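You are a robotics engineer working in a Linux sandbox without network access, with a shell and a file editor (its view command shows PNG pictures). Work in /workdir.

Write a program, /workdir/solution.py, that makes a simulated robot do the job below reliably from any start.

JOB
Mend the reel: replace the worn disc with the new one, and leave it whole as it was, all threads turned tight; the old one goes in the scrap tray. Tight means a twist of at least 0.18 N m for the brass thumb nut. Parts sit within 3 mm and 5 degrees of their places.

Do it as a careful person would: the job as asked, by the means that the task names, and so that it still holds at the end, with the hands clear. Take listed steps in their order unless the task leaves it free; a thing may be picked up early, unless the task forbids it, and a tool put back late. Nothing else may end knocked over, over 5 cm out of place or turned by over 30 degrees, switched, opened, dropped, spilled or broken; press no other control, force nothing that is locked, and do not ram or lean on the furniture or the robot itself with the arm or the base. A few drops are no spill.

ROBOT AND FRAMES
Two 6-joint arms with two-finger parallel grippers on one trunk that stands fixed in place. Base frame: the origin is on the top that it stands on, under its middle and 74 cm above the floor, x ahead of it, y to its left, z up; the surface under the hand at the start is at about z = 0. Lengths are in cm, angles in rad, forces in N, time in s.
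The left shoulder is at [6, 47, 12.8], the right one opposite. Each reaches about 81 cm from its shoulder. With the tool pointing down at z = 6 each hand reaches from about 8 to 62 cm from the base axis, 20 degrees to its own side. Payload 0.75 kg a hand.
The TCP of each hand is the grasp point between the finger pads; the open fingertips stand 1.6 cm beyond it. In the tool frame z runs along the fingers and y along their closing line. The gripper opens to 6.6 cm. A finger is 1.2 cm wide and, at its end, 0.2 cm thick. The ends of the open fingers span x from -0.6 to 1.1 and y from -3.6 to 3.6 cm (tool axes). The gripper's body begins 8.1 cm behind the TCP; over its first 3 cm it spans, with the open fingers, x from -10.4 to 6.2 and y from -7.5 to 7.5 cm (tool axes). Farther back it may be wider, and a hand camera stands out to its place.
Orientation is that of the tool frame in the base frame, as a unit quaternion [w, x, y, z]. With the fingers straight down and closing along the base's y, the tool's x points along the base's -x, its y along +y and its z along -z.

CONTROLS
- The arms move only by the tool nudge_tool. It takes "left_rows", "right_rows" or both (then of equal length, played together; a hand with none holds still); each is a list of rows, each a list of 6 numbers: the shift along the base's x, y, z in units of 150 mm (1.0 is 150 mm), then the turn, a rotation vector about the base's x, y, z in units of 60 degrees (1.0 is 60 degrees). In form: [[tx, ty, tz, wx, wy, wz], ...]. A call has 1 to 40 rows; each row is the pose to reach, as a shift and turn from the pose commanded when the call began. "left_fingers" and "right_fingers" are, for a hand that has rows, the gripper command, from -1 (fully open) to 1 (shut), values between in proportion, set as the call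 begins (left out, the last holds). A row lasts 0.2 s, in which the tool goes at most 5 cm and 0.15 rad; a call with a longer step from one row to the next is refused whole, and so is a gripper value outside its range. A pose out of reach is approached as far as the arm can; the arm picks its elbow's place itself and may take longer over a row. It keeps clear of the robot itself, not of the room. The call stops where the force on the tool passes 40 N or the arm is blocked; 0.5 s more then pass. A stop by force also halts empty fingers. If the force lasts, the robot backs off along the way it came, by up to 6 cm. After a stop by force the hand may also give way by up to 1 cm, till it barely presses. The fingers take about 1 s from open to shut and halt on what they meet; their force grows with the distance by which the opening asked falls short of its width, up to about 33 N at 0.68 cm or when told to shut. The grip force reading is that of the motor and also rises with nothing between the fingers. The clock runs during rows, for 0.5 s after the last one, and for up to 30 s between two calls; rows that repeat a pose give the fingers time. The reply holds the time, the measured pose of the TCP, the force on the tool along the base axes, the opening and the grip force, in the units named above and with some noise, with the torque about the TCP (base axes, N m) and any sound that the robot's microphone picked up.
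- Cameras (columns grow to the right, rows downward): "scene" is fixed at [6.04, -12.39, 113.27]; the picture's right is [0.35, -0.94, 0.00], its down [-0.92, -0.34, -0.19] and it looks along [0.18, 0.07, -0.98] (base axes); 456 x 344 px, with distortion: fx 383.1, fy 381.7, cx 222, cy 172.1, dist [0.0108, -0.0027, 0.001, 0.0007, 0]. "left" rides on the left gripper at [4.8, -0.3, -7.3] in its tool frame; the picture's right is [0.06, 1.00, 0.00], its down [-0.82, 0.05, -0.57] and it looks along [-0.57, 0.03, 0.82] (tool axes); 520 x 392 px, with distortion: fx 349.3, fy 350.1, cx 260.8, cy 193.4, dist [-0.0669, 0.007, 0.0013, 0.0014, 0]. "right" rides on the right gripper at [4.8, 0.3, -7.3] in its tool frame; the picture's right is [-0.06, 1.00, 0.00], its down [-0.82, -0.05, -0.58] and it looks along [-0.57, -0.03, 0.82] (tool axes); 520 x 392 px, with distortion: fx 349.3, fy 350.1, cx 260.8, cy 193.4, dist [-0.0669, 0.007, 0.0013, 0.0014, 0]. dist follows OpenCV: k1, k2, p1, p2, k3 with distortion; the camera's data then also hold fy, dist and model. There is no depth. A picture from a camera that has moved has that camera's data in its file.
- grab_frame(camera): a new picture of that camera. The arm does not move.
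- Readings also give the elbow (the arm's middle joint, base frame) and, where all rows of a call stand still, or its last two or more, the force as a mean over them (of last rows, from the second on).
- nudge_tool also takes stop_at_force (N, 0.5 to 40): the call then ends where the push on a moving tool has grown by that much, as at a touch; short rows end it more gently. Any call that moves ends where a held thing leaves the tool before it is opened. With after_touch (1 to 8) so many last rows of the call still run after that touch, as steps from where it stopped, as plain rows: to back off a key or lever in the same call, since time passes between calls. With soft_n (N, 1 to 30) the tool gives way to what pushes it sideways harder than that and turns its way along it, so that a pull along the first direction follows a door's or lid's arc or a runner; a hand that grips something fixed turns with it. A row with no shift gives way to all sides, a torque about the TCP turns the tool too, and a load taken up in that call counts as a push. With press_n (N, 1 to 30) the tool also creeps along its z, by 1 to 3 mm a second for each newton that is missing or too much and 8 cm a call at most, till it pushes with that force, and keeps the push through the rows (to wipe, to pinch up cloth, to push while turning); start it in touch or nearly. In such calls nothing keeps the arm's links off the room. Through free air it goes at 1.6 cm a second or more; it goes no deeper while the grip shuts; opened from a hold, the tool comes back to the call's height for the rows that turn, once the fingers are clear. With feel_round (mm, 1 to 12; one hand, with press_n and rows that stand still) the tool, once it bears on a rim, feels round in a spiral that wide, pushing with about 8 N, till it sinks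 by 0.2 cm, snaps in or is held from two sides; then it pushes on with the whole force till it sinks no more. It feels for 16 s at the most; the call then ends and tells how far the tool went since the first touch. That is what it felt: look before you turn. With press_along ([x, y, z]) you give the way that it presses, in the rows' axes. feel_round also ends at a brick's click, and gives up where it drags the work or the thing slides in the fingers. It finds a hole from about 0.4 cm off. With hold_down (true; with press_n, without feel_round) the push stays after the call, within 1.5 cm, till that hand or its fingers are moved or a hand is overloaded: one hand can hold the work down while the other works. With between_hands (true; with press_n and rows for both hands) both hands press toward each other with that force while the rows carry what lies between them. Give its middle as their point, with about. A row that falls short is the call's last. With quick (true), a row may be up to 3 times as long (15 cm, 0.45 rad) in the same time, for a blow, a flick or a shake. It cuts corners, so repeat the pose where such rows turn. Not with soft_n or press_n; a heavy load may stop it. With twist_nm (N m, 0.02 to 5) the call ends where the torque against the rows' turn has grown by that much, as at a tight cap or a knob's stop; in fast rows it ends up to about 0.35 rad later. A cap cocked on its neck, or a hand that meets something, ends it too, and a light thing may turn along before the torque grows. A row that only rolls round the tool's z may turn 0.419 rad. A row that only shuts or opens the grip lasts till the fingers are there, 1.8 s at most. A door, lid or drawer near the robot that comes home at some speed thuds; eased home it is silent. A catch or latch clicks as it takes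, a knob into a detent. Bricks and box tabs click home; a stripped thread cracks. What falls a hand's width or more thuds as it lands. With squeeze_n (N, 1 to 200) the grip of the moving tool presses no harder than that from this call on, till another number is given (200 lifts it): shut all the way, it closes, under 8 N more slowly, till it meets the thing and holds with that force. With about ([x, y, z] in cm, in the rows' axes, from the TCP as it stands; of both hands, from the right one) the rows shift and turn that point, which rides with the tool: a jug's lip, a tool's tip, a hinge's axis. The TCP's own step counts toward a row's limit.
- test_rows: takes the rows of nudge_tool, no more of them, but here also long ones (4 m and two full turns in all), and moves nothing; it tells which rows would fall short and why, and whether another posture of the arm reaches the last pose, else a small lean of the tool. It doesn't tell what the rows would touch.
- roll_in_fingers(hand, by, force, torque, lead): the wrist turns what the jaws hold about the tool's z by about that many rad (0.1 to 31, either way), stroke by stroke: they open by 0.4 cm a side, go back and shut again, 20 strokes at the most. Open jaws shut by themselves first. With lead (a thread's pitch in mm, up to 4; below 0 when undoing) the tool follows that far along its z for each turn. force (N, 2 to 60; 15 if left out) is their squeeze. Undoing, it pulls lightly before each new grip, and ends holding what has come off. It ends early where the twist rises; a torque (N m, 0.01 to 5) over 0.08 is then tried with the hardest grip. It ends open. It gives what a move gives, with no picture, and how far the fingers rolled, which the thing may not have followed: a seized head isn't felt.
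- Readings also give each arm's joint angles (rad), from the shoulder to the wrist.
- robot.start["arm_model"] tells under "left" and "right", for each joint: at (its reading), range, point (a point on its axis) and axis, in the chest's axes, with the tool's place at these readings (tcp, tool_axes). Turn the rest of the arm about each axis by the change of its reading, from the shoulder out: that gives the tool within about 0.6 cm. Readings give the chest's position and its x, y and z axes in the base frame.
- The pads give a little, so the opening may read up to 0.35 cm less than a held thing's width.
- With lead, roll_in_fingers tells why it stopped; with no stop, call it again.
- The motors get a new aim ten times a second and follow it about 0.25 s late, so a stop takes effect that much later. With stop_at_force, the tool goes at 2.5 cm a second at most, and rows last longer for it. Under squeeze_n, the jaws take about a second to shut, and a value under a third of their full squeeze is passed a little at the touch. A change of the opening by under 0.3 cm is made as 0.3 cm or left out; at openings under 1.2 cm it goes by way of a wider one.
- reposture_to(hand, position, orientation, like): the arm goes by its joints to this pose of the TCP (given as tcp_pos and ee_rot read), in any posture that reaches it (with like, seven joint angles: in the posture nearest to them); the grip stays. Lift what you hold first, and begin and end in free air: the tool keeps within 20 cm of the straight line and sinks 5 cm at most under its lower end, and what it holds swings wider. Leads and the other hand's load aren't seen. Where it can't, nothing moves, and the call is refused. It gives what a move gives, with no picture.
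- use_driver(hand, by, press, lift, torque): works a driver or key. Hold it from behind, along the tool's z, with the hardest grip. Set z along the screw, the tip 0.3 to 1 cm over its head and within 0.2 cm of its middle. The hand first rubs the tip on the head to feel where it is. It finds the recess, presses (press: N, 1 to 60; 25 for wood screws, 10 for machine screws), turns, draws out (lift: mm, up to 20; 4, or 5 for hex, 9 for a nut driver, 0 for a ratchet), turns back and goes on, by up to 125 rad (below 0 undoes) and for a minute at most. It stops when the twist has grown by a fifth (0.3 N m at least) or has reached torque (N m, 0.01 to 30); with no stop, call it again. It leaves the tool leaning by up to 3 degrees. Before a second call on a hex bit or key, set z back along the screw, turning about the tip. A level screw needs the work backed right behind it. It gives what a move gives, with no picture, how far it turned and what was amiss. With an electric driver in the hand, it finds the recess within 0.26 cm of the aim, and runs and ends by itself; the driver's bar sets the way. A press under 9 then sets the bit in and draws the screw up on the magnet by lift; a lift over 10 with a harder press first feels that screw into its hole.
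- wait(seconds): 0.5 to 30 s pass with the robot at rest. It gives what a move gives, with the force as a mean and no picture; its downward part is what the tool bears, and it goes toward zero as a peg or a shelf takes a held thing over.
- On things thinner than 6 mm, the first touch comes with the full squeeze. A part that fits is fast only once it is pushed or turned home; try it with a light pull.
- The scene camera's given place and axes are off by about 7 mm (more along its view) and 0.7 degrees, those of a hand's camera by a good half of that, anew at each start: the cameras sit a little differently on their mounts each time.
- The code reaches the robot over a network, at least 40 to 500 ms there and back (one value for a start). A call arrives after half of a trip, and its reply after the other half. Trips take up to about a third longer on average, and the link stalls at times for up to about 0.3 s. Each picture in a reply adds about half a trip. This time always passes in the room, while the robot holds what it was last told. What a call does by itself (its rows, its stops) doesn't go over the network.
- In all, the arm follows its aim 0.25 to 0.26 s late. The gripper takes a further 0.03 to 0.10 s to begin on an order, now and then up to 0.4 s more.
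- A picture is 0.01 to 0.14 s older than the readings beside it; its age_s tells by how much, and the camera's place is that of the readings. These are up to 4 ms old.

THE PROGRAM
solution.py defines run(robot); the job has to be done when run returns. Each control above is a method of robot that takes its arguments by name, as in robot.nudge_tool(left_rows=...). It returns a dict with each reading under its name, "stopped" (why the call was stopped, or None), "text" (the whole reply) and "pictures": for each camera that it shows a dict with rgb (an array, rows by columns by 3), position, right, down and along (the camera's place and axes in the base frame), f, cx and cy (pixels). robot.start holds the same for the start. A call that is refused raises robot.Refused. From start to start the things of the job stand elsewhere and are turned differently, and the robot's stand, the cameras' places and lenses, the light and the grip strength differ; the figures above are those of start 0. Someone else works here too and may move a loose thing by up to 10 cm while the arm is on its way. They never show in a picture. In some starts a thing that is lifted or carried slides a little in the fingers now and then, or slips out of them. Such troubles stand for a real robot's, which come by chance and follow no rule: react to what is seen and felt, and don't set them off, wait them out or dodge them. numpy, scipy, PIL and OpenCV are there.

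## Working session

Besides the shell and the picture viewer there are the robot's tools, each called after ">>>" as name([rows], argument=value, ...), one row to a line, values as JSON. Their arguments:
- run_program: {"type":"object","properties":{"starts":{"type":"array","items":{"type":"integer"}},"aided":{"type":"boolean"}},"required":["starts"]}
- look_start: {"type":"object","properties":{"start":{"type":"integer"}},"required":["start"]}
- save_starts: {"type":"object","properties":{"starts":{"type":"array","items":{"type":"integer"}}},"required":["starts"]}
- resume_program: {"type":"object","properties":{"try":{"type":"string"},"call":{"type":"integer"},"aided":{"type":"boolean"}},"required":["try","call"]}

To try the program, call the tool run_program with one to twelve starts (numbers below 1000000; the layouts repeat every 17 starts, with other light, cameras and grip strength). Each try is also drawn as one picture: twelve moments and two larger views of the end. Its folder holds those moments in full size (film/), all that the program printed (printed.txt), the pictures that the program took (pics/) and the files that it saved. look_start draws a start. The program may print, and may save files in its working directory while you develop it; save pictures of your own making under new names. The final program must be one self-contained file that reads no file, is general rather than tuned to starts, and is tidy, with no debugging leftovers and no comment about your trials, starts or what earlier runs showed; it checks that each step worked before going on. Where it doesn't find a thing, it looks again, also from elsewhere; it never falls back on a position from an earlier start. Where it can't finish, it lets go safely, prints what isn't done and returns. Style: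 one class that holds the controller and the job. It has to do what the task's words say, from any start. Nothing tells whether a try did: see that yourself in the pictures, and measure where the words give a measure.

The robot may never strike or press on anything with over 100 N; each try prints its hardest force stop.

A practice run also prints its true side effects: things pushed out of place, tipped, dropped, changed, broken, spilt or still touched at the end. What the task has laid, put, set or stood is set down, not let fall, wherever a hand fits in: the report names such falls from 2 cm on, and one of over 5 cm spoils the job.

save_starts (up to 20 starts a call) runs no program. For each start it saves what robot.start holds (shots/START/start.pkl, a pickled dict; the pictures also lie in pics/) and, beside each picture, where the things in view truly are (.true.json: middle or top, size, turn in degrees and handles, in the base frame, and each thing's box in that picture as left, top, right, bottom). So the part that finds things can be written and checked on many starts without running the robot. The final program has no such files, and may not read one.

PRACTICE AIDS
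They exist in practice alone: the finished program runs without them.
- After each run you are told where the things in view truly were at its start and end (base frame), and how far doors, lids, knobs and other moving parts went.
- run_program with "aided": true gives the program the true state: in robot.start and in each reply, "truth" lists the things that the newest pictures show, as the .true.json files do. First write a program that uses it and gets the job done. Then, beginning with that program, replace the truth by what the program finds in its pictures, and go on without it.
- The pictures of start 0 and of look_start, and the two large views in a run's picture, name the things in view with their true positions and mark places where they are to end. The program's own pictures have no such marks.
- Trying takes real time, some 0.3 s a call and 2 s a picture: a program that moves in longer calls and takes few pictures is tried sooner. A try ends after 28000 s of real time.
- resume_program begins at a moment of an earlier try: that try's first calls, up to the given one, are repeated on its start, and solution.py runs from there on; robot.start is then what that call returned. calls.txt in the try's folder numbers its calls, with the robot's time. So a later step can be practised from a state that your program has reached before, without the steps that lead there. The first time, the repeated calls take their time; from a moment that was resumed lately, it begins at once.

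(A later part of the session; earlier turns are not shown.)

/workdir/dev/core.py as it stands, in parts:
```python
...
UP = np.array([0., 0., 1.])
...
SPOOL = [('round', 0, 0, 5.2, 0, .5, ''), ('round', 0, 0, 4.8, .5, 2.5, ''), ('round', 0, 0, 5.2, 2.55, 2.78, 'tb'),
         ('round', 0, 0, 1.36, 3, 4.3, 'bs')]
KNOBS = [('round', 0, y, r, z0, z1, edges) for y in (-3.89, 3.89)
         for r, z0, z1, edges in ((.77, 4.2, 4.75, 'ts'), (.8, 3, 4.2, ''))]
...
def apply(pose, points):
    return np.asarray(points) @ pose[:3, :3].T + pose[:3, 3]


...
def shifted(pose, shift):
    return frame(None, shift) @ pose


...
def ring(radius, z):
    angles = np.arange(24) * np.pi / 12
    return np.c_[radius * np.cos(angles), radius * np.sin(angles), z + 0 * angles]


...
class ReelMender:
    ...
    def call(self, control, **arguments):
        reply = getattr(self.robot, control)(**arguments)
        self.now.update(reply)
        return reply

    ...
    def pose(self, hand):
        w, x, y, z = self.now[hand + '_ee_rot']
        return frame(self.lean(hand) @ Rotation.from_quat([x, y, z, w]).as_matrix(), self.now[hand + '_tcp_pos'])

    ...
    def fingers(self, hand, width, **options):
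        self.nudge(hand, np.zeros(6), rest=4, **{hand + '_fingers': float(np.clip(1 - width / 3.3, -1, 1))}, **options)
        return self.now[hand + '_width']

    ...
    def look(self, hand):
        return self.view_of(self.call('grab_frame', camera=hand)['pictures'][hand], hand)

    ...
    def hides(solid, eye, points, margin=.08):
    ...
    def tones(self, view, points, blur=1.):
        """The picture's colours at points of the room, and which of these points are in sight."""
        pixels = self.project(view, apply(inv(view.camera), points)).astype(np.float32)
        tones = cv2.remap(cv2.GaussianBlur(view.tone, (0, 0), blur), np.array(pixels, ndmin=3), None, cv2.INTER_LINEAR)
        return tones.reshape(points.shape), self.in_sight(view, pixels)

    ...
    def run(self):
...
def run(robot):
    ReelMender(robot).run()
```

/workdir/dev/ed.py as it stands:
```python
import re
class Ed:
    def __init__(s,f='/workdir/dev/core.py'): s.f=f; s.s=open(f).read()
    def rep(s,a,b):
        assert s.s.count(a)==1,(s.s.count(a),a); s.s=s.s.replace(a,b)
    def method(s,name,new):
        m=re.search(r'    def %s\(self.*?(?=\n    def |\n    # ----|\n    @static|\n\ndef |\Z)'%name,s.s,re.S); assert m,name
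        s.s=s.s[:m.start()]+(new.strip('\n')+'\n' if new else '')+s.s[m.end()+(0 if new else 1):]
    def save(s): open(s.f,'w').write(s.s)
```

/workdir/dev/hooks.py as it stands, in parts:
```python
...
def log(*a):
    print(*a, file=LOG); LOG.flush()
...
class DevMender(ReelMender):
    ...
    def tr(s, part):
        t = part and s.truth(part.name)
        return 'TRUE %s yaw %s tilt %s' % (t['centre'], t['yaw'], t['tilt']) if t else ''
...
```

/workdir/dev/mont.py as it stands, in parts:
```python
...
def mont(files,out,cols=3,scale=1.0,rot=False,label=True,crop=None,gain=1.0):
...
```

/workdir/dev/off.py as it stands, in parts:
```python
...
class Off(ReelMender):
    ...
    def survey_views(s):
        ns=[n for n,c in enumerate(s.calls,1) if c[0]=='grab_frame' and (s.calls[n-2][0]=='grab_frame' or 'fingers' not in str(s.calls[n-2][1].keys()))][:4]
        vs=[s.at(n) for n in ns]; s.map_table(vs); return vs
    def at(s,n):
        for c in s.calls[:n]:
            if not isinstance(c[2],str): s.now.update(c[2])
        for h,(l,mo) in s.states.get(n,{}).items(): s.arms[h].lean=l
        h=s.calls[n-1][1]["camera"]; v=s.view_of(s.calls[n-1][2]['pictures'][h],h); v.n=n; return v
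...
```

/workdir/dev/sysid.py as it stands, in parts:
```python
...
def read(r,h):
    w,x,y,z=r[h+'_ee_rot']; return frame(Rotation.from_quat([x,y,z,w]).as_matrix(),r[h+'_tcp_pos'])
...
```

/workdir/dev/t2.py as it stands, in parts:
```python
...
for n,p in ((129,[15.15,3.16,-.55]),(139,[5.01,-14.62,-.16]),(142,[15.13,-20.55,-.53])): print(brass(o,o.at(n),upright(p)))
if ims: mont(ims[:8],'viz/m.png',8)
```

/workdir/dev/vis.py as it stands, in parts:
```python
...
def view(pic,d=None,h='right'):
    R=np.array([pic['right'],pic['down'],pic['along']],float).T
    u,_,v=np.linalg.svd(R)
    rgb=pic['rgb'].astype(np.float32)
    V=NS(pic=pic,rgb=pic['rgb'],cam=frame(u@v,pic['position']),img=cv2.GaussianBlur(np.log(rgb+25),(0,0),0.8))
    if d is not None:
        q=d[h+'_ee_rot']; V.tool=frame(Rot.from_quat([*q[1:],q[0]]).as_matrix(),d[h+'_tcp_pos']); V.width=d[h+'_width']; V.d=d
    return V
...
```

>>> run_program(starts=[19,21,33,13,22,24], aided=true)

```text
start 19: the program ran to its end; ended at 464 s after 310 calls; force stops 0; side effects: none; picture: runs/025_start19/film.png
truly, at the start (base frame, cm): new disc middle [26.7, -1.9, 2.7], turned -108.0 degrees; walnut spool middle [23.0, -32.0, 6.1], turned -90.0 degrees; brass thumb nut middle [23.0, -32.0, 8.9], turned -90.0 degrees; scrap top [17.7, 14.1, 0.4], turned -113.0 degrees; reel leaflet middle [57.4, -36.4, 13.3], turned -71.0 degrees
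truly, at the end (base frame, cm): new disc middle [26.7, -1.9, 2.7], turned -108.0 degrees; walnut spool middle [23.0, -32.0, 6.1], turned -90.0 degrees; brass thumb nut middle [21.7, -14.2, 0.9], turned -95.0 degrees; scrap top [17.7, 14.1, 0.4], turned -113.0 degrees; spares block middle [26.7, -1.9, 1.6], turned -108.0 degrees; scrap tray middle [17.7, 14.1, 1.4], turned -113.0 degrees; reel leaflet middle [57.4, -36.4, 13.3], turned -71.0 degrees
drop [ 24. -15.   0.]  t 222.8
  recovered TRUE [21.6, -14.7, 0.9] yaw 103.0 tilt 0 [ 21.38 -14.82   0.25] t 356.6 steps 4
drop [ 24. -15.   0.]  t 393.6
  recovered TRUE [21.7, -14.2, 0.9] yaw -95.0 tilt 0 [ 21.48 -14.3    0.23] t 464.2 steps 3

start 21: the program ran to its end; ended at 538 s after 375 calls; force stops 0; side effects: none; picture: runs/025_start21/film.png
truly, at the start (base frame, cm): new disc middle [12.8, -1.2, 2.7], turned -60.0 degrees; walnut spool middle [13.0, -27.0, 6.1], turned -90.0 degrees; brass thumb nut middle [13.0, -27.0, 8.9], turned -90.0 degrees; scrap top [1.5, 18.1, 0.4], turned -116.0 degrees; reel leaflet middle [34.5, -49.0, 13.3], turned -89.0 degrees; spool of line middle [56.5, 40.0, 3.0], turned 0.0 degrees; reel grease can middle [58.5, 50.0, 2.5], turned -14.0 degrees
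truly, at the end (base frame, cm): new disc middle [12.8, -1.2, 2.7], turned -60.0 degrees; walnut spool middle [13.0, -27.0, 6.1], turned -90.0 degrees; brass thumb nut middle [24.4, -9.9, 0.9], turned -151.0 degrees; scrap top [1.5, 18.1, 0.4], turned -116.0 degrees; spares block middle [12.8, -1.2, 1.6], turned -60.0 degrees; scrap tray middle [1.5, 18.1, 1.4], turned -116.0 degrees; reel leaflet middle [34.5, -49.0, 13.3], turned -89.0 degrees
drop [ 27. -11.   0.] TRUE [30.1, -15.3, 0.9] yaw 159.0 tilt 180 t 229.1
  recovered TRUE [24.5, -10.2, 0.9] yaw 22.0 tilt 0 [ 24.31 -10.3    0.24] t 357.4 steps 4
drop [ 27. -11.   0.] TRUE [29.3, -3.9, 0.9] yaw -51.0 tilt 180 t 392.1
Setback: the nut was not where it had been
  recovered TRUE [24.4, -9.9, 0.9] yaw -151.0 tilt 0 [ 24.17 -10.06   0.27] t 538.3 steps 4

start 33: the program ran to its end; ended at 550 s after 333 calls; force stops 0; side effects: none; picture: runs/025_start33/film.png
truly, at the start (base frame, cm): new disc middle [15.7, 0.5, 2.7], turned -55.0 degrees; walnut spool middle [13.0, -22.0, 6.1], turned -90.0 degrees; brass thumb nut middle [13.0, -22.0, 8.9], turned -90.0 degrees; scrap top [-0.2, 23.0, 0.4], turned -111.0 degrees; reel leaflet middle [33.5, -36.9, 13.3], turned -98.0 degrees; spool of line middle [56.5, 45.0, 3.0], turned 0.0 degrees; reel grease can middle [58.5, 55.0, 2.5], turned -14.0 degrees
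truly, at the end (base frame, cm): new disc middle [15.7, 0.5, 2.7], turned -55.0 degrees; walnut spool middle [13.0, -22.0, 6.1], turned -90.0 degrees; brass thumb nut middle [17.9, -8.4, 0.9], turned -34.0 degrees; scrap top [-0.2, 23.0, 0.4], turned -111.0 degrees; spares block middle [15.7, 0.5, 1.6], turned -55.0 degrees; reel leaflet middle [33.5, -36.9, 13.3], turned -98.0 degrees; scrap tray middle [-0.2, 23.0, 1.4], turned -111.0 degrees
drop [21. -8.  0.]  t 258.6
  recovered TRUE [17.6, -8.3, 0.9] yaw 114.0 tilt 0 [18.12 -8.73 -0.19] t 408.1 steps 4
drop [21. -8.  0.] TRUE [21.1, -3.7, 0.9] yaw -145.0 tilt 180 t 458.1
  recovered TRUE [17.9, -8.4, 0.9] yaw -34.0 tilt 0 [18.43 -8.74 -0.21] t 549.1 steps 3

start 13: the program ran to its end; ended at 1823 s after 432 calls; force stops 0; side effects: tr nut on the floor; picture: runs/025_start13/film.png
truly, at the start (base frame, cm): new disc middle [15.3, -5.2, 2.7], turned -125.0 degrees; walnut spool middle [28.0, -27.0, 6.1], turned -90.0 degrees; brass thumb nut middle [28.0, -27.0, 8.9], turned -90.0 degrees; scrap top [30.3, -8.6, 0.4], turned -48.0 degrees; reel leaflet middle [62.0, -37.1, 13.3], turned -110.0 degrees
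truly, at the end (base frame, cm): new disc middle [15.5, -5.0, 2.7], turned -126.0 degrees; walnut spool middle [28.0, -27.0, 6.1], turned -90.0 degrees; scrap top [30.3, -8.6, 0.4], turned -48.0 degrees; scrap tray middle [30.3, -8.6, 1.4], turned -48.0 degrees; spares block middle [15.5, -4.9, 1.6], turned -127.0 degrees
drop [ 11. -14.   0.] TRUE [11.4, -13.6, 1.3] yaw -59.0 tilt 50 t 251.0
  recovered TRUE [11.5, -14.4, 0.9] yaw -159.0 tilt 0 [ 11.12 -14.03   0.15] t 376.1 steps 3
drop [ 11. -14.   0.] TRUE [11.3, -14.2, 0.9] yaw -159.0 tilt 0 t 414.7
  recovered TRUE [11.3, -14.2, 0.9] yaw -159.0 tilt 0 [ 10.92 -13.84   0.19] t 429.5 steps 2
drop [ 11. -14.   0.] TRUE [11.4, -14.4, 0.9] yaw -159.0 tilt 0 t 477.4
  recovered TRUE [11.4, -14.4, 0.9] yaw -159.0 tilt 0 [ 11.06 -14.02   0.18] t 492.4 steps 2
drop [ 11. -14.   0.] TRUE [11.4, -14.2, 0.9] yaw -157.0 tilt 0 t 535.1
  recovered TRUE [11.4, -14.2, 0.9] yaw -157.0 tilt 0 [ 11.03 -13.81   0.23] t 549.8 steps 2
drop [ 11. -14.   0.] TRUE [-56.1, 70.0, -72.5] yaw -65.0 tilt 90 t 594.9
Setback: the nut was not where it had been
Setback: the left hand did not get to [24.  5. 32.]
Setback: the left hand did not get to [24.  5. 32.]
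Setback: the nut was not where it had been
Setback: the nut was not where it had been
Setback: the nut was not where it had been
Setback: the nut was not where it had been
Setback: the nut was not where it had been
Not done: the worn disc is not in the scrap tray; the nut is not tight; the new disc is not in its place; the nut is not in its place

start 22: the program ran to its end; ended at 495 s after 278 calls; force stops 0; side effects: none; picture: runs/025_start22/film.png
truly, at the start (base frame, cm): new disc middle [36.0, -5.0, 2.7], turned -76.0 degrees; walnut spool middle [28.0, -37.0, 6.1], turned -90.0 degrees; brass thumb nut middle [28.0, -37.0, 8.9], turned -90.0 degrees; scrap top [32.9, -17.6, 0.4], turned 18.0 degrees; reel leaflet middle [61.0, -38.4, 13.3], turned -104.0 degrees; scrap tray middle [32.9, -17.6, 1.4], turned 18.0 degrees; reel grease can middle [73.5, 40.0, 2.5], turned -14.0 degrees; spares block middle [36.0, -5.0, 1.6], turned -76.0 degrees; spool of line middle [71.5, 30.0, 3.0], turned 0.0 degrees
truly, at the end (base frame, cm): new disc middle [36.0, -5.0, 2.7], turned -76.0 degrees; walnut spool middle [28.0, -37.0, 6.1], turned -90.0 degrees; brass thumb nut middle [11.6, -19.0, 0.9], turned -60.0 degrees; scrap top [32.9, -17.6, 0.4], turned 18.0 degrees; scrap tray middle [32.9, -17.6, 1.4], turned 18.0 degrees; spares block middle [36.0, -5.0, 1.6], turned -76.0 degrees
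drop [ 11. -19.   0.] TRUE [11.3, -18.6, 0.9] yaw -55.0 tilt 0 t 225.4
Setback: the nut was not where it had been
  recovered TRUE [12.4, -28.4, 0.9] yaw -57.0 tilt 0 [ 11.84 -27.63  -0.75] t 293.0 steps 2
drop [ 11. -19.   0.] TRUE [11.1, -19.0, 0.9] yaw -59.0 tilt 0 t 334.1
  recovered TRUE [11.1, -19.0, 0.9] yaw -59.0 tilt 0 [ 11.01 -19.01   0.01] t 347.0 steps 2
drop [ 11. -19.   0.] TRUE [11.0, -19.0, 0.9] yaw -59.0 tilt 0 t 384.5
  recovered TRUE [11.0, -19.0, 0.9] yaw -59.0 tilt 0 [ 10.92 -19.     0.02] t 397.2 steps 2
drop [ 11. -19.   0.] TRUE [11.2, -18.8, 0.9] yaw -59.0 tilt 0 t 431.9
  recovered TRUE [11.2, -18.8, 0.9] yaw -59.0 tilt 0 [ 11.1  -18.87   0.04] t 444.5 steps 2
drop [ 11. -19.   0.] TRUE [11.6, -19.0, 0.9] yaw -60.0 tilt 0 t 482.6
  recovered TRUE [11.6, -19.0, 0.9] yaw -60.0 tilt 0 [ 11.51 -18.99   0.02] t 495.3 steps 2

start 24: the program ran to its end; ended at 701 s after 500 calls; force stops 0; side effects: none; picture: runs/025_start24/film.png
truly, at the start (base frame, cm): new disc middle [12.0, -10.9, 2.7], turned -123.0 degrees; walnut spool middle [23.0, -32.0, 6.1], turned -90.0 degrees; brass thumb nut middle [23.0, -32.0, 8.9], turned -90.0 degrees; scrap top [28.1, -15.2, 0.4], turned -115.0 degrees; reel leaflet middle [51.6, -39.2, 13.3], turned -78.0 degrees; scrap tray middle [28.1, -15.2, 1.4], turned -115.0 degrees; reel grease can middle [68.5, 45.0, 2.5], turned -14.0 degrees; spool of line middle [66.5, 35.0, 3.0], turned 0.0 degrees; spares block middle [12.0, -10.9, 1.6], turned -123.0 degrees
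truly, at the end (base frame, cm): new disc middle [12.0, -10.9, 2.7], turned -123.0 degrees; walnut spool middle [23.0, -32.0, 6.1], turned -90.0 degrees; brass thumb nut middle [29.1, -2.5, 0.9], turned -129.0 degrees; scrap top [28.1, -15.2, 0.4], turned -115.0 degrees; scrap tray middle [28.1, -15.2, 1.4], turned -115.0 degrees; spares block middle [12.0, -10.9, 1.6], turned -123.0 degrees; reel leaflet middle [51.6, -39.2, 13.3], turned -78.0 degrees
drop [28. -1.  0.] TRUE [25.0, -3.6, 0.9] yaw -47.0 tilt 180 t 229.0
Setback: the fingers missed the nut
Setback: the fingers missed the nut
  recovered TRUE [29.1, -2.4, 0.9] yaw -153.0 tilt 0 [28.71 -1.53  0.09] t 523.1 steps 9
drop [28. -1.  0.] TRUE [30.2, -2.6, 1.5] yaw -108.0 tilt 90 t 563.3
  recovered TRUE [29.1, -2.5, 0.9] yaw -129.0 tilt 0 [28.73 -1.6   0.03] t 701.0 steps 4
```

```bash
cd /workdir; sed 's/  */ /g; s/\[ /[/g; s/ \]/]/g' runs/025_start24/log.txt | awk '/!!! DROP/{k++} k==1' | grep -E "slide|> (pick|park|find)|!|spot|fit" | cut -c1-130 | awk '!/fit/ || (/m 0.[6789]/)' | sed -n 8,62p; echo; sed 's/  */ /g; s/\[ /[/g; s/ \]/]/g' runs/025_start13/log.txt | awk '/!!! DROP/{k++} k==5' | grep -E "!|spot" | cut -c1-150 | head -24
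```

```text
#136 fit T180 [24.54 -2.68 -0.03] yaw 0.0 z [-0.1 -0.2] m 0.83 s 1.00
#136 > pick right nut t 246.4
#140 fit 5 [24.56 -2.38 -0.62] yaw 0.0 z [0. 0.] m 0.84 s 1.00
#140 fit T48 [24.97 -2.41 -0.67] yaw 178.4 z [0. 0.] m 0.61 s 1.00
#140 fit T89 [24.48 -2.4 -0.65] yaw -161.8 z [0.2 0.1] m 0.70 s 1.00
#140 fit T180 [24.54 -2.38 -0.12] yaw 0.0 z [-0.2 0.] m 0.97 s 1.00
#143 fit 5 [24.77 -2.76 -0.89] yaw 0.0 z [0. -0.] m 0.71 s 1.00
#143 fit T89 [24.55 -2.68 -0.69] yaw 179.2 z [0. -0.] m 0.65 s 1.00
#143 fit T180 [24.54 -2.69 -0.04] yaw 0.0 z [-0.1 0.] m 0.85 s 1.00
#154 slide r [25.34 -2.69 2.11] left 0.00 F [-1.2, -2.1, 2.1] 
#155 ! SETBACK in pick the fingers missed the nut
#158 > find nut t 277.1
#160 spot nut 0.91 [23.51 -0.82 0.75]
#165 fit 5 [24.65 -1.77 -0.66] yaw 0.0 z [0. 0.] m 0.89 s 1.00
#165 fit T48 [24.87 -1.69 -0.45] yaw -178.9 z [-0. -0.] m 0.64 s 1.00
#165 fit T89 [24.71 -1.79 -0.91] yaw -178.8 z [0.3 0.] m 0.76 s 1.00
#165 fit T180 [24.61 -1.77 -0.12] yaw -0.0 z [-0.2 0.1] m 0.89 s 1.00
#167 fit 5 [24.61 -2.17 -0.54] yaw -0.0 z [0.1 -0.1] m 0.79 s 1.00
#167 fit T89 [24.56 -2.19 -0.64] yaw -179.8 z [0. -0.] m 0.63 s 1.00
#167 fit T180 [24.61 -2.17 -0.07] yaw 0.0 z [-0.2 -0.2] m 0.81 s 1.00
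#167 > pick right nut t 291.5
#171 fit 5 [24.56 -1.88 -0.62] yaw 0.0 z [0. 0.] m 0.76 s 1.00
#171 fit T89 [24.44 -1.86 -0.59] yaw 178.2 z [0. -0.] m 0.71 s 1.00
#171 fit T180 [24.53 -1.87 -0.08] yaw 0.0 z [-0.2 -0.1] m 0.97 s 1.00
#174 fit 5 [24.57 -2.14 -0.52] yaw 0.0 z [0.2 -0.1] m 0.79 s 1.00
#174 fit T89 [24.57 -2.15 -0.74] yaw 178.1 z [0.2 -0.] m 0.67 s 1.00
#174 fit T180 [24.56 -2.14 -0.03] yaw 0.0 z [-0.2 -0.] m 0.83 s 1.00
#184 slide r [25.36 -2.14 2.12] left 0.00 F [-2.3, -2.9, 1.2] 
#187 ! SETBACK in pick the fingers missed the nut
#191 > find nut t 325.9
#193 spot nut 0.95 [23.33 -0.33 1.1]
#198 fit 5 [24.64 -1.1 -0.64] yaw 0.0 z [-0. -0.] m 0.84 s 1.00
#198 fit T89 [24.4 -1.07 -0.25] yaw -177.3 z [0.2 0.] m 0.68 s 1.00
#198 fit T180 [24.59 -1.1 -0.09] yaw -0.0 z [-0.2 0.1] m 0.95 s 1.00
#200 fit 5 [24.55 -1.53 -0.6] yaw -0.0 z [0.1 0.] m 0.74 s 1.00
#200 fit T180 [24.53 -1.51 -0.08] yaw -0.0 z [-0. 0.] m 0.84 s 1.00
#200 > pick right nut t 340.5
#204 fit 5 [24.49 -1.28 -0.62] yaw -0.0 z [0.1 0.1] m 0.80 s 1.00
#204 fit T89 [24.42 -1.28 -0.65] yaw -177.9 z [0.1 0.] m 0.75 s 1.00
#204 fit T180 [24.48 -1.29 -0.13] yaw -0.0 z [-0.2 0.1] m 0.96 s 1.00
#207 fit 5 [24.54 -1.53 -0.58] yaw -0.0 z [0.2 0.1] m 0.74 s 1.00
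#207 fit T89 [24.58 -1.53 -0.87] yaw 175.6 z [0.1 -0.] m 0.63 s 1.00
#207 fit T180 [24.53 -1.52 -0.11] yaw -0.0 z [-0.3 0.1] m 0.79 s 1.00
#217 slide r [25.33 -1.52 2.04] left 0.00 F [-1.3, -2.0, 1.7] 
#227 slide r [25.23 -1.58 3.59] left 0.00 F [1.1, 1.0, -3.9] TRUE [25.0, -2.1, 3.3] yaw -37.0 tilt 180
#227 > park right t 373.3
#239 slide r [27.42 -1.07 0.7] left 1.77 F [1.4, 2.7, 0.3] TRUE [29.9, -2.5, 1.6] yaw -85.0 tilt 96
#245 slide r [27.41 -0.96 4.47] left 0.00 F [0.3, 0.0, -3.1] 
#249 fit T48 [29.49 -0.48 0.63] yaw 178.6 z [-0.2 0.] m 0.62 s 1.00
#249 fit T89 [29.6 -0.48 0.31] yaw 1.4 z [0.2 0.] m 0.87 s 1.00
#249 fit T180 [30.12 -0.64 0.3] yaw 0.6 z [0. -0.2] m 0.69 s 1.00
#251 fit T48 [29.69 -0.81 0.3] yaw -175.2 z [-0. -0.] m 0.61 s 1.00
#251 fit T89 [29.69 -0.83 0.23] yaw 1.3 z [0.4 0.] m 0.85 s 1.00
#251 fit T180 [30.12 -1.07 0.46] yaw 1.4 z [0.1 -0.1] m 0.60 s 1.00
#251 > pick right nut t 401.6

!!! DROP TRUE [-56.1, 70.0, -72.5] yaw -65.0 tilt 90
#323 spot nut 0.78 [30.04 -25.47 -0.09]
#331 spot nut 0.60 [29.88 -28.58 0.72]
#331 ! SETBACK in sight the nut was not where it had been
#350 ! SETBACK in find the left hand did not get to [24. 5. 32.]
#369 ! SETBACK in find the left hand did not get to [24. 5. 32.]
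#374 spot nut 0.64 [30.72 -29.63 -0.23]
#380 spot nut 0.79 [30.22 -25.51 -0.52]
#380 ! SETBACK in sight the nut was not where it had been
#383 spot nut 0.70 [30.69 -29.91 -0.76]
#392 spot nut 0.72 [30.15 -28.98 0.58]
#392 ! SETBACK in sight the nut was not where it had been
#396 spot nut 0.72 [30.92 -29.74 -0.73]
#405 spot nut 0.56 [29.99 -28.67 0.63]
#405 ! SETBACK in sight the nut was not where it had been
#409 spot nut 0.75 [30.63 -29.69 -0.59]
#418 spot nut 0.55 [29.87 -28.58 0.75]
#418 ! SETBACK in sight the nut was not where it had been
#422 spot nut 0.71 [30.76 -29.7 -0.65]
#431 spot nut 0.70 [30.66 -29.87 -0.89]
#431 ! SETBACK in sight the nut was not where it had been
```

```bash
cd /workdir/dev && cat > t.py <<'E'
from ed import Ed
e=Ed()
e.rep("""            face, offset = self.tones(view, apply(pose, ring(1, 1.3)))[0], (pose - self.spool.pose)[:3, 3]
            brass, glare = (face - self.wood[view.hand]) @ [0, 1, -1] > .2, face[:, 1] > 5.5
            return np.mean(brass | glare) > .5 and (norm(offset[:2]) > 2.4 or offset[2] > 4)
""","""            face = self.tones(view, apply(pose, ring(1, 1.3)))[0]
            brass, glare = (face - self.wood[view.hand]) @ [0, 1, -1] > .2, face[:, 1] > 5.5
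            eye, middle = apply(inv(self.spool.pose), [view.camera[:3, 3], pose[:3, 3] + 1.2 * UP])
            hidden = any(self.hides(solid, eye, middle[None], .8)[0] for solid in SPOOL + KNOBS)
            return np.mean(brass | glare) > .5 and not hidden
""")
e.rep("""        for hand, y, x in [(hand, y + shift, x) for shift, x in ((0, 17), (-6, 24), (5, 12)) for hand, y in places]:
""","""        for hand, y, x in [(hand, y + out * np.sign(y), x) for out, x in ((0, 17), (6, 23), (-5, 12)) for hand, y in places]:
""")
e.rep("position + (.8, 0, 1.85))","position + (.7, 0, 1.6))")
e.save()
E
python t.py; cd ..; cat > dev/e12.py <<'E'
def script(m):
    rng = np.random.default_rng(int(abs(m.now['right_tcp_pos'][0] * 1000 + m.now['left_tcp_pos'][1] * 100)))
    plan = {'worn disc': 1, 'new disc': 1, 'spool': int(rng.integers(1, 3))}; seen = {}
    go = m.go
    def go2(hand, goal, *a, **kw):
        part = m.arms[hand].part; here = m.pose(hand)
        if part and norm((goal - here)[:2, 3]) > 7:
            seen[part.name] = seen.get(part.name, 0) + 1
            if seen[part.name] == plan.get(part.name):
                f = rng.uniform(0, 1); go(hand, shifted(here, f * (goal - here)[:3, 3]), 2)
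                part.lost, m.arms[hand].part = True, None
                m.fingers(hand, part.width + 1.5); m.call('wait', seconds=1.5); m.look(hand)
                print('drop', part.name, '%.2f' % f, part.pose[:3, 3], m.tr(part), 't', m.now['t']); log('!!! DROP', part.name, m.tr(part))
                raise RuntimeError('test drop ' + part.name)
        go(hand, goal, *a, **kw)
    m.go = go2
    def stop(): raise LookupError('test ends before the screwing')
    put_on = m.put_on
    m.put_on = lambda part: stop() if part is m.nut else put_on(part)
    m.run()
E
cat dev/core.py dev/hooks.py dev/e12.py > solution.py
```

```text
(no output)
```

>>> run_program(starts=[0,1,2,3,4,5,6,7], aided=true)

```text
start 0: the program ran to its end; ended at 690 s after 430 calls; force stops 0; side effects: none; picture: runs/026_start0/film.png
truly, at the start (base frame, cm): new disc middle [19.9, 4.8, 2.7], turned -99.0 degrees; walnut spool middle [28.0, -17.0, 6.1], turned -90.0 degrees; brass thumb nut middle [28.0, -17.0, 8.9], turned -90.0 degrees; scrap top [19.7, 27.4, 0.4], turned -63.0 degrees; spares block middle [19.9, 4.8, 1.6], turned -99.0 degrees; scrap tray middle [19.7, 27.4, 1.4], turned -63.0 degrees; reel leaflet middle [63.9, -28.1, 13.3], turned -88.0 degrees
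truly, at the end (base frame, cm): new disc middle [28.0, -17.1, 4.3], turned 121.0 degrees; walnut spool middle [30.4, -29.3, 3.7], turned -105.0 degrees; brass thumb nut middle [10.8, -21.7, 0.9], turned -75.0 degrees; worn disc middle [20.1, 28.0, 0.9], turned 147.0 degrees; scrap top [19.5, 27.7, 0.4], turned -63.0 degrees; scrap tray middle [19.5, 27.7, 1.4], turned -63.0 degrees; spares block middle [19.9, 4.5, 1.6], turned -99.0 degrees
drop worn disc 0.42 [30.22 -9.5  11.43]  t 332.2
Setback: test drop worn disc
drop new disc 0.24 [21.58 -0.17 11.34]  t 482.3
Setback: test drop new disc
drop spool 0.80 [ 28.78 -20.39  11.05] TRUE [30.4, -29.3, 3.7] yaw -105.0 tilt 14 t 615.2
Setback: test drop spool
Giving up: the spool is nowhere to be seen
Not done: the nut is not tight; the spool is not in its place; the nut is not in its place

start 1: the program ran to its end; ended at 754 s after 430 calls; force stops 1, the hardest at 43 N; side effects: none; picture: runs/026_start1/film.png
truly, at the start (base frame, cm): new disc middle [10.8, 6.0, 2.7], turned -91.0 degrees; walnut spool middle [8.0, -22.0, 6.1], turned -90.0 degrees; brass thumb nut middle [8.0, -22.0, 8.9], turned -90.0 degrees; scrap top [3.6, 24.2, 0.4], turned -121.0 degrees; reel leaflet middle [41.8, -36.3, 13.3], turned -74.0 degrees; spool of line middle [51.5, 45.0, 3.0], turned 0.0 degrees; reel grease can middle [53.5, 55.0, 2.5], turned -14.0 degrees
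truly, at the end (base frame, cm): new disc middle [12.9, 0.8, 1.5], turned -102.0 degrees; walnut spool middle [22.5, -32.0, 2.5], turned -93.0 degrees; brass thumb nut middle [23.0, -11.6, 0.9], turned -115.0 degrees; worn disc middle [4.0, 23.8, 0.9], turned -126.0 degrees; scrap top [3.4, 23.9, 0.4], turned -121.0 degrees; reel leaflet middle [41.8, -36.3, 13.3], turned -74.0 degrees; scrap tray middle [3.4, 23.9, 1.4], turned -121.0 degrees; spares block middle [10.7, 5.9, 1.6], turned -91.0 degrees; spool of line middle [51.5, 45.0, 3.0], turned 0.0 degrees
drop spool 0.93 [ 22.71 -31.87  11.47] TRUE [22.5, -32.0, 2.5] yaw -93.0 tilt 0 t 251.4
Setback: test drop spool
drop worn disc 0.23 [ 11.63 -16.67  11.15]  t 329.6
Setback: test drop worn disc
Setback: the fingers do not get down round the worn disc
Setback: the right hand was stopped: stopped in row 3 (right hand): the force on the tool passed its limit at 43 N (the readings are from after the stop); the commanded pose is now the measured one
drop new disc 0.45 [12.96  3.43 11.56] TRUE [12.9, 0.8, 1.5] yaw -102.0 tilt 29 t 645.2
Setback: test drop new disc
Setback: the new disc was not where it had been
Setback: the new disc was not where it had been
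Setback: the new disc was not where it had been
Setback: the new disc was not where it had been
Setback: the new disc was not where it had been
Setback: the new disc was not where it had been
Not done: the nut is not tight; the new disc is not in its place; the spool is not in its place; the nut is not in its place

start 2: the program ran to its end; ended at 931 s after 504 calls; force stops 0; side effects: none; picture: runs/026_start2/film.png
truly, at the start (base frame, cm): new disc middle [26.7, -1.9, 2.7], turned -108.0 degrees; walnut spool middle [23.0, -32.0, 6.1], turned -90.0 degrees; brass thumb nut middle [23.0, -32.0, 8.9], turned -90.0 degrees; scrap top [17.7, 14.1, 0.4], turned -113.0 degrees; reel leaflet middle [57.4, -36.4, 13.3], turned -71.0 degrees; reel grease can middle [68.5, 45.0, 2.5], turned -14.0 degrees; spool of line middle [66.5, 35.0, 3.0], turned 0.0 degrees
truly, at the end (base frame, cm): 
drop worn disc 0.00 [ 23.08 -31.76  11.34] TRUE [27.3, -31.1, 3.9] yaw -58.0 tilt 180 t 335.8
Setback: test drop worn disc
drop new disc 0.71 [ 23.83 -23.13  12.46]  t 544.3
Setback: test drop new disc
Setback: the new disc was not where it had been
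Setback: the new disc was not where it had been
Setback: the new disc was not where it had been
Setback: the new disc was not where it had been
Setback: the new disc was not where it had been
Setback: the new disc was not where it had been
Not done: the nut is not tight; the new disc is not in its place; the spool is not in its place; the nut is not in its place

start 3: the program ran to its end; ended at 647 s after 356 calls; force stops 0; side effects: none; picture: runs/026_start3/film.png
truly, at the start (base frame, cm): new disc middle [19.2, 4.4, 2.7], turned -98.0 degrees; walnut spool middle [13.0, -22.0, 6.1], turned -90.0 degrees; brass thumb nut middle [13.0, -22.0, 8.9], turned -90.0 degrees; scrap top [2.7, 24.8, 0.4], turned -93.0 degrees; reel leaflet middle [36.6, -34.7, 13.3], turned -100.0 degrees; spool of line middle [56.5, 45.0, 3.0], turned 0.0 degrees; reel grease can middle [58.5, 55.0, 2.5], turned -14.0 degrees; spool of line middle [58.5, -67.0, 3.0], turned 14.0 degrees
truly, at the end (base frame, cm): new disc middle [17.5, -4.5, 2.3], turned -91.0 degrees; walnut spool middle [23.7, -5.3, 2.5], turned -74.0 degrees; brass thumb nut middle [30.2, -4.9, 0.9], turned -95.0 degrees; worn disc middle [2.6, 24.6, 0.9], turned -16.0 degrees; scrap top [2.7, 24.8, 0.4], turned -93.0 degrees; reel leaflet middle [36.6, -34.7, 13.3], turned -100.0 degrees; scrap tray middle [2.7, 24.8, 1.4], turned -93.0 degrees; spares block middle [19.2, 4.1, 1.6], turned -96.0 degrees
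drop spool 0.71 [ 20.21 -12.61  10.86] TRUE [23.7, -5.3, 2.5] yaw -74.0 tilt 0 t 251.9
Setback: test drop spool
drop worn disc 0.37 [ 13.44 -16.36  10.48] TRUE [10.9, -3.3, 0.5] yaw -8.0 tilt 0 t 330.7
Setback: test drop worn disc
Setback: the worn disc slipped out of the fingers
Setback: the right hand did not get to [ 23. -36.  32.]
drop new disc 0.33 [17.29 -4.04 12.4 ] TRUE [17.5, -4.5, 2.3] yaw -91.0 tilt 60 t 529.5
Setback: test drop new disc
Setback: the new disc was not where it had been
Setback: the new disc was not where it had been
Setback: the new disc was not where it had been
Setback: the new disc was not where it had been
Setback: the new disc was not where it had been
Setback: the new disc was not where it had been
Not done: the nut is not tight; the new disc is not in its place; the spool is not in its place; the nut is not in its place

start 4: the program ran to its end; ended at 644 s after 370 calls; force stops 1, the hardest at 51 N; side effects: none; picture: runs/026_start4/film.png
truly, at the start (base frame, cm): new disc middle [12.8, -1.2, 2.7], turned -60.0 degrees; walnut spool middle [13.0, -27.0, 6.1], turned -90.0 degrees; brass thumb nut middle [13.0, -27.0, 8.9], turned -90.0 degrees; reel leaflet middle [34.5, -49.0, 13.3], turned -89.0 degrees; spool of line middle [56.5, 40.0, 3.0], turned 0.0 degrees; reel grease can middle [58.5, 50.0, 2.5], turned -14.0 degrees; spool of line middle [58.5, -72.0, 3.0], turned 14.0 degrees
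truly, at the end (base frame, cm): new disc middle [12.8, -1.2, 2.7], turned -60.0 degrees; walnut spool middle [23.0, -11.8, 2.5], turned -92.0 degrees; brass thumb nut middle [28.0, -18.1, 0.9], turned 176.0 degrees; worn disc middle [15.8, -18.6, 2.4], turned -8.0 degrees; reel leaflet middle [34.5, -49.0, 13.3], turned -89.0 degrees; scrap tray middle [1.5, 18.1, 1.4], turned -116.0 degrees
Setback: the nut slipped out of the fingers
Setback: the right hand was stopped: stopped in row 4 (right hand): the force on the tool passed its limit at 51 N (the readings are from after the stop); the commanded pose is now the measured one
Setback: the nut slipped out of the fingers
drop spool 0.76 [ 22.69 -11.89  10.78] TRUE [23.0, -11.8, 2.5] yaw -92.0 tilt 0 t 337.6
Setback: test drop spool
drop worn disc 0.19 [ 14.83 -21.71  10.96] TRUE [15.8, -18.6, 2.4] yaw -8.0 tilt 90 t 408.1
Setback: test drop worn disc
Setback: the left hand did not get to [23. 35. 32.]
Setback: the left hand did not get to [23. 35. 32.]
Setback: the left hand did not get to [23. 35. 32.]
Setback: the left hand did not get to [23. 35. 32.]
Setback: the left hand did not get to [23. 35. 32.]
Setback: the left hand did not get to [23. 35. 32.]
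Not done: the worn disc is not in the scrap tray; the nut is not tight; the new disc is not in its place; the spool is not in its place; the nut is not in its place

start 5: the program ran to its end; ended at 1258 s after 584 calls; force stops 0; side effects: none; picture: runs/026_start5/film.png
truly, at the start (base frame, cm): new disc middle [36.0, -5.0, 2.7], turned -76.0 degrees; walnut spool middle [28.0, -37.0, 6.1], turned -90.0 degrees; brass thumb nut middle [28.0, -37.0, 8.9], turned -90.0 degrees; scrap top [32.9, -17.6, 0.4], turned 18.0 degrees; scrap tray middle [32.9, -17.6, 1.4], turned 18.0 degrees; reel leaflet middle [61.0, -38.4, 13.3], turned -104.0 degrees; reel grease can middle [73.5, 40.0, 2.5], turned -14.0 degrees
truly, at the end (base frame, cm): walnut spool middle [28.0, -37.0, 6.1], turned -90.0 degrees; brass thumb nut middle [9.0, -18.7, 0.9], turned -28.0 degrees; worn disc middle [33.6, -17.1, 0.9], turned -118.0 degrees; scrap top [33.9, -17.1, 0.4], turned 23.0 degrees; scrap tray middle [33.9, -17.1, 1.4], turned 23.0 degrees; spares block middle [35.9, -5.2, 1.6], turned -76.0 degrees
Setback: the nut slipped out of the fingers
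Setback: the nut was not where it had been
Setback: the nut was not where it had been
Setback: the nut was not where it had been
Setback: the nut was not where it had been
Setback: the nut has turned over
Setback: the nut slipped out of the fingers
drop spool 0.52 [ 22.64 -23.62  10.97] TRUE [24.2, -23.8, 2.7] yaw -92.0 tilt 2 t 849.1
Setback: test drop spool
drop worn disc 0.77 [ 32.66 -21.62  11.09] TRUE [32.6, -21.9, 3.3] yaw -86.0 tilt 0 t 921.4
Setback: test drop worn disc
drop new disc 0.33 [ 33.43 -15.32  12.42] TRUE [33.5, -15.4, 1.8] yaw -84.0 tilt 0 t 1039.8
Setback: test drop new disc
Setback: the fingers do not get down round the new disc
Setback: the fingers do not get down round the new disc
Giving up: test ends before the screwing
Not done: the nut is not tight; the nut is not in its place

start 6: the program ran to its end; ended at 668 s after 412 calls; force stops 0; side effects: none; picture: runs/026_start6/film.png
truly, at the start (base frame, cm): new disc middle [36.2, -4.7, 2.7], turned -91.0 degrees; walnut spool middle [28.0, -27.0, 6.1], turned -90.0 degrees; brass thumb nut middle [28.0, -27.0, 8.9], turned -90.0 degrees; scrap top [21.7, 21.6, 0.4], turned -117.0 degrees; reel leaflet middle [51.6, -40.6, 13.3], turned -87.0 degrees; scrap tray middle [21.7, 21.6, 1.4], turned -117.0 degrees; spares block middle [36.2, -4.7, 1.6], turned -91.0 degrees
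truly, at the end (base frame, cm): new disc middle [27.9, -27.0, 4.3], turned 93.0 degrees; walnut spool middle [21.0, -18.6, 4.1], turned -104.0 degrees; brass thumb nut middle [10.1, -23.9, 0.9], turned -63.0 degrees; worn disc middle [22.5, 22.8, 0.9], turned -122.0 degrees; scrap top [21.9, 22.1, 0.4], turned -117.0 degrees; scrap tray middle [21.9, 22.1, 1.4], turned -117.0 degrees; reel leaflet middle [51.6, -40.6, 13.3], turned -87.0 degrees
drop worn disc 0.84 [24.16 -1.81 10.76] TRUE [24.5, -1.8, 0.5] yaw -91.0 tilt 0 t 319.9
Setback: test drop worn disc
drop new disc 0.62 [ 31.12 -18.55  12.55] TRUE [31.1, -12.8, 0.5] yaw 93.0 tilt 180 t 469.6
Setback: test drop new disc
drop spool 0.81 [ 26.16 -23.44  11.62] TRUE [21.0, -18.6, 4.1] yaw -104.0 tilt 20 t 593.9
Setback: test drop spool
Giving up: the spool is nowhere to be seen
Not done: the nut is not tight; the spool is not in its place; the nut is not in its place

start 7: the program ran to its end; ended at 310 s after 170 calls; force stops 0; side effects: none; picture: runs/026_start7/film.png
truly, at the start (base frame, cm): new disc middle [12.0, -10.9, 2.7], turned -123.0 degrees; walnut spool middle [23.0, -32.0, 6.1], turned -90.0 degrees; brass thumb nut middle [23.0, -32.0, 8.9], turned -90.0 degrees; scrap top [28.1, -15.2, 0.4], turned -115.0 degrees; reel leaflet middle [51.6, -39.2, 13.3], turned -78.0 degrees; scrap tray middle [28.1, -15.2, 1.4], turned -115.0 degrees; spares block middle [12.0, -10.9, 1.6], turned -123.0 degrees
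truly, at the end (base frame, cm): new disc middle [12.0, -10.9, 2.7], turned -123.0 degrees; walnut spool middle [22.4, -22.8, 4.4], turned -101.0 degrees; worn disc middle [23.0, -32.1, 4.3], turned -51.0 degrees; scrap top [28.7, -13.5, 0.4], turned -119.0 degrees; scrap tray middle [28.7, -13.5, 1.4], turned -119.0 degrees; spares block middle [12.0, -10.9, 1.6], turned -123.0 degrees; reel leaflet middle [51.6, -39.2, 13.3], turned -78.0 degrees
drop spool 0.12 [ 23.09 -26.78  11.37] TRUE [22.4, -22.8, 4.4] yaw -101.0 tilt 25 t 226.5
Setback: test drop spool
Setback: the spool was not where it had been
Setback: the spool was not where it had been
Setback: the spool was not where it had been
Setback: the spool was not where it had been
Setback: the spool was not where it had been
Setback: the spool was not where it had been
Not done: the worn disc is not in the scrap tray; the nut is not tight; the new disc is not in its place; the spool is not in its place; the nut is not in its place
```

```bash
cd /workdir; for s in 3 4 5; do sed 's/  */ /g; s/\[ /[/g; s/ \]/]/g' runs/026_start$s/log.txt | grep -v "^ ~" | grep -B3 "! nudge.*left the tool" | cut -c1-125; done; for s in 1 4; do sed 's/  */ /g; s/\[ /[/g; s/ \]/]/g' runs/026_start$s/log.txt | grep -v "^ ~" | grep -m1 -B9 "! nudge.*passed its limit" | cut -c1-125; echo; done
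python - <<'E'
import glob,sys
sys.path.insert(0,'dev')
from off import *
ims=[]
for s in (0,6,7,1,3,4,2):
    o=Off('runs/026_start%d'%s); L=open('runs/026_start%d/log.txt'%s).read(); import re
    n0=int(re.findall(r'#(\d+)',L[L.rindex('!!! DROP'):])[0])
    ns=[n for n,c in enumerate(o.calls,1) if c[0]=='grab_frame' and n>=n0]
    n=ns[{0:0,6:0,7:2,1:2,3:2,4:1,2:2}[s]]; v=o.at(n); im=v.rgb[::-1,::-1,::-1].astype(np.uint8).copy(); cv2.putText(im,'%d #%d'%(s,n),(5,20),0,.6,(0,255,255),2); ims.append(im)
    if s==2: v=o.at(ns[1]); ims.append(v.rgb[::-1,::-1,::-1].astype(np.uint8).copy())
mont(ims,'viz/m.png',4,.75)
E
```

```text
#232 go l [10.7 -4.03 12.8] n 1 miss [-0.13 0.62 -0.42 0.69 0.12 -0.01]
#233 go l [15.36 4.49 12.8] n 1 miss [0.08 0.03 -0.7 -0.18 0.04 0.01]
#234 go l [2.58 23.74 12.8] n 1 miss [-0.11 -0.09 -0.94 1.8 -0.39 0.31]
#235 ! nudge_tool ['stopped in row 7 (left hand): the held thing left the tool; the commanded pose is now the measured one']
#53 go r [12.51 -27.12 10.43] n 3 miss [0.01 0.02 -0.05 -0.21 0.31 -0.]
#59 go r [12.51 -27.12 10.53] n 2 miss [-0.02 -0.04 -0.05 -0. -0. -0.08]
#72 go r [12.51 -27.12 10.74] n 1 miss [0.01 0.06 0.08 0.04 0.1 0.65]
#78 ! nudge_tool ['stopped in row 5 (right hand): the held thing left the tool; the commanded pose is now the measured one']
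--
#102 go r [11.01 -27.17 13.81] n 1 miss [0.14 -0.07 -0.33 -0.15 0.21 -0.35]
#103 fit 21 [12.6 -27.11 0.01] yaw -0.3 z [-0.5 0.] m 0.90 s 0.75
#107 go r [12.48 -27.1 10.84] n 2 miss [0.03 -0.01 0.11 -0.06 -0.04 0.]
#109 ! nudge_tool ['stopped in row 8 (right hand): the held thing left the tool; the commanded pose is now the measured one']
#56 go r [27.94 -36.83 10.54] n 1 miss [-0.08 -0.01 0.01 0.03 0.21 0.92]
#74 go r [28. -36.95 13.01] n 1 miss [-0.15 -0.07 -0.34 -0.19 0.58 -0.23]
#75 > park right t 176.3
#76 ! nudge_tool ['stopped in row 6 (right hand): the held thing left the tool; the commanded pose is now the measured one']
--
#143 slide r [24.83 -33.46 11.07] left 0.00 F [-0.9, 0.4, -4.3] TRUE [25.1, -33.6, 9.4] yaw -46.0 tilt 1
#143 > park right t 654.0
#144 go r [24.87 -33.49 13.] n 1 miss [-0.25 -0.18 -0.3 -0.23 0.23 -0.12]
#145 ! nudge_tool ['heard: thud', 'stopped in row 8 (right hand): the held thing left the tool; the commanded pose is now the
#217 > pick right worn disc t 399.3
#217 > sight right worn disc t 399.3
#219 go l [2.81 23.13 15.] n 1 miss [0.07 -0.24 0.23 -0.34 -0. 0.34]
#220 go l [20. 33. 32.] n 1 miss [-0.09 0.32 -0.24 0.69 -0.57 -0.34]
#221 go r [11.35 -11.84 12.6] n 1 miss [-0.13 0.58 0.44 3.38 -1.18 0.03]
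#222 go r [11.35 -11.84 10.45] n 1 miss [0.05 -0.21 -0.23 -0.33 0.28 -0.03]
#223 fit 2 [14.35 -11.53 -0.74] yaw 0.0 z [0. 0.3] m 1.00 s 1.00
#224 go r [14.35 -11.47 4.16] n 1 miss [0.22 0.16 -0.2 -0.8 -0.02 -0.03]
#225 fit 2 [14.34 -11.9 -0.47] yaw -0.0 z [0. -0.1] m 0.94 s 1.00
#228 ! nudge_tool ['stopped in row 3 (right hand): the force on the tool passed its limit at 43 N (the readings are from afte

#88 fit T48 [13.01 -27. 8.35] yaw -160.1 z [0. 0.] m 0.54 s 1.00
#88 fit T89 [12.3 -27.24 8.66] yaw 59.9 z [0.1 0.2] m 0.57 s 1.00
#88 fit T180 [12.54 -27.12 8.65] yaw 0.0 z [0.1 0.] m 0.56 s 1.00
#88 > unscrew t 192.1
#88 > sight right reel t 192.1
#90 go r [8.01 -27.12 19.81] n 1 miss [0.06 0.07 0.23 -0.06 0.48 0.1]
#91 fit 21 [12.46 -27.31 -0.] yaw 0.0 z [-0.3 0.4] m 0.94 s 0.79
#92 go r [10.87 -27.19 13.78] n 1 miss [0.12 -0.11 -0.21 -0.05 -0.15 -0.46]
#93 fit 21 [12.47 -27.12 -0.02] yaw -0.5 z [-0.1 0.] m 0.89 s 0.73
#96 ! nudge_tool ['stopped in row 4 (right hand): the force on the tool passed its limit at 51 N (the readings are from after
```

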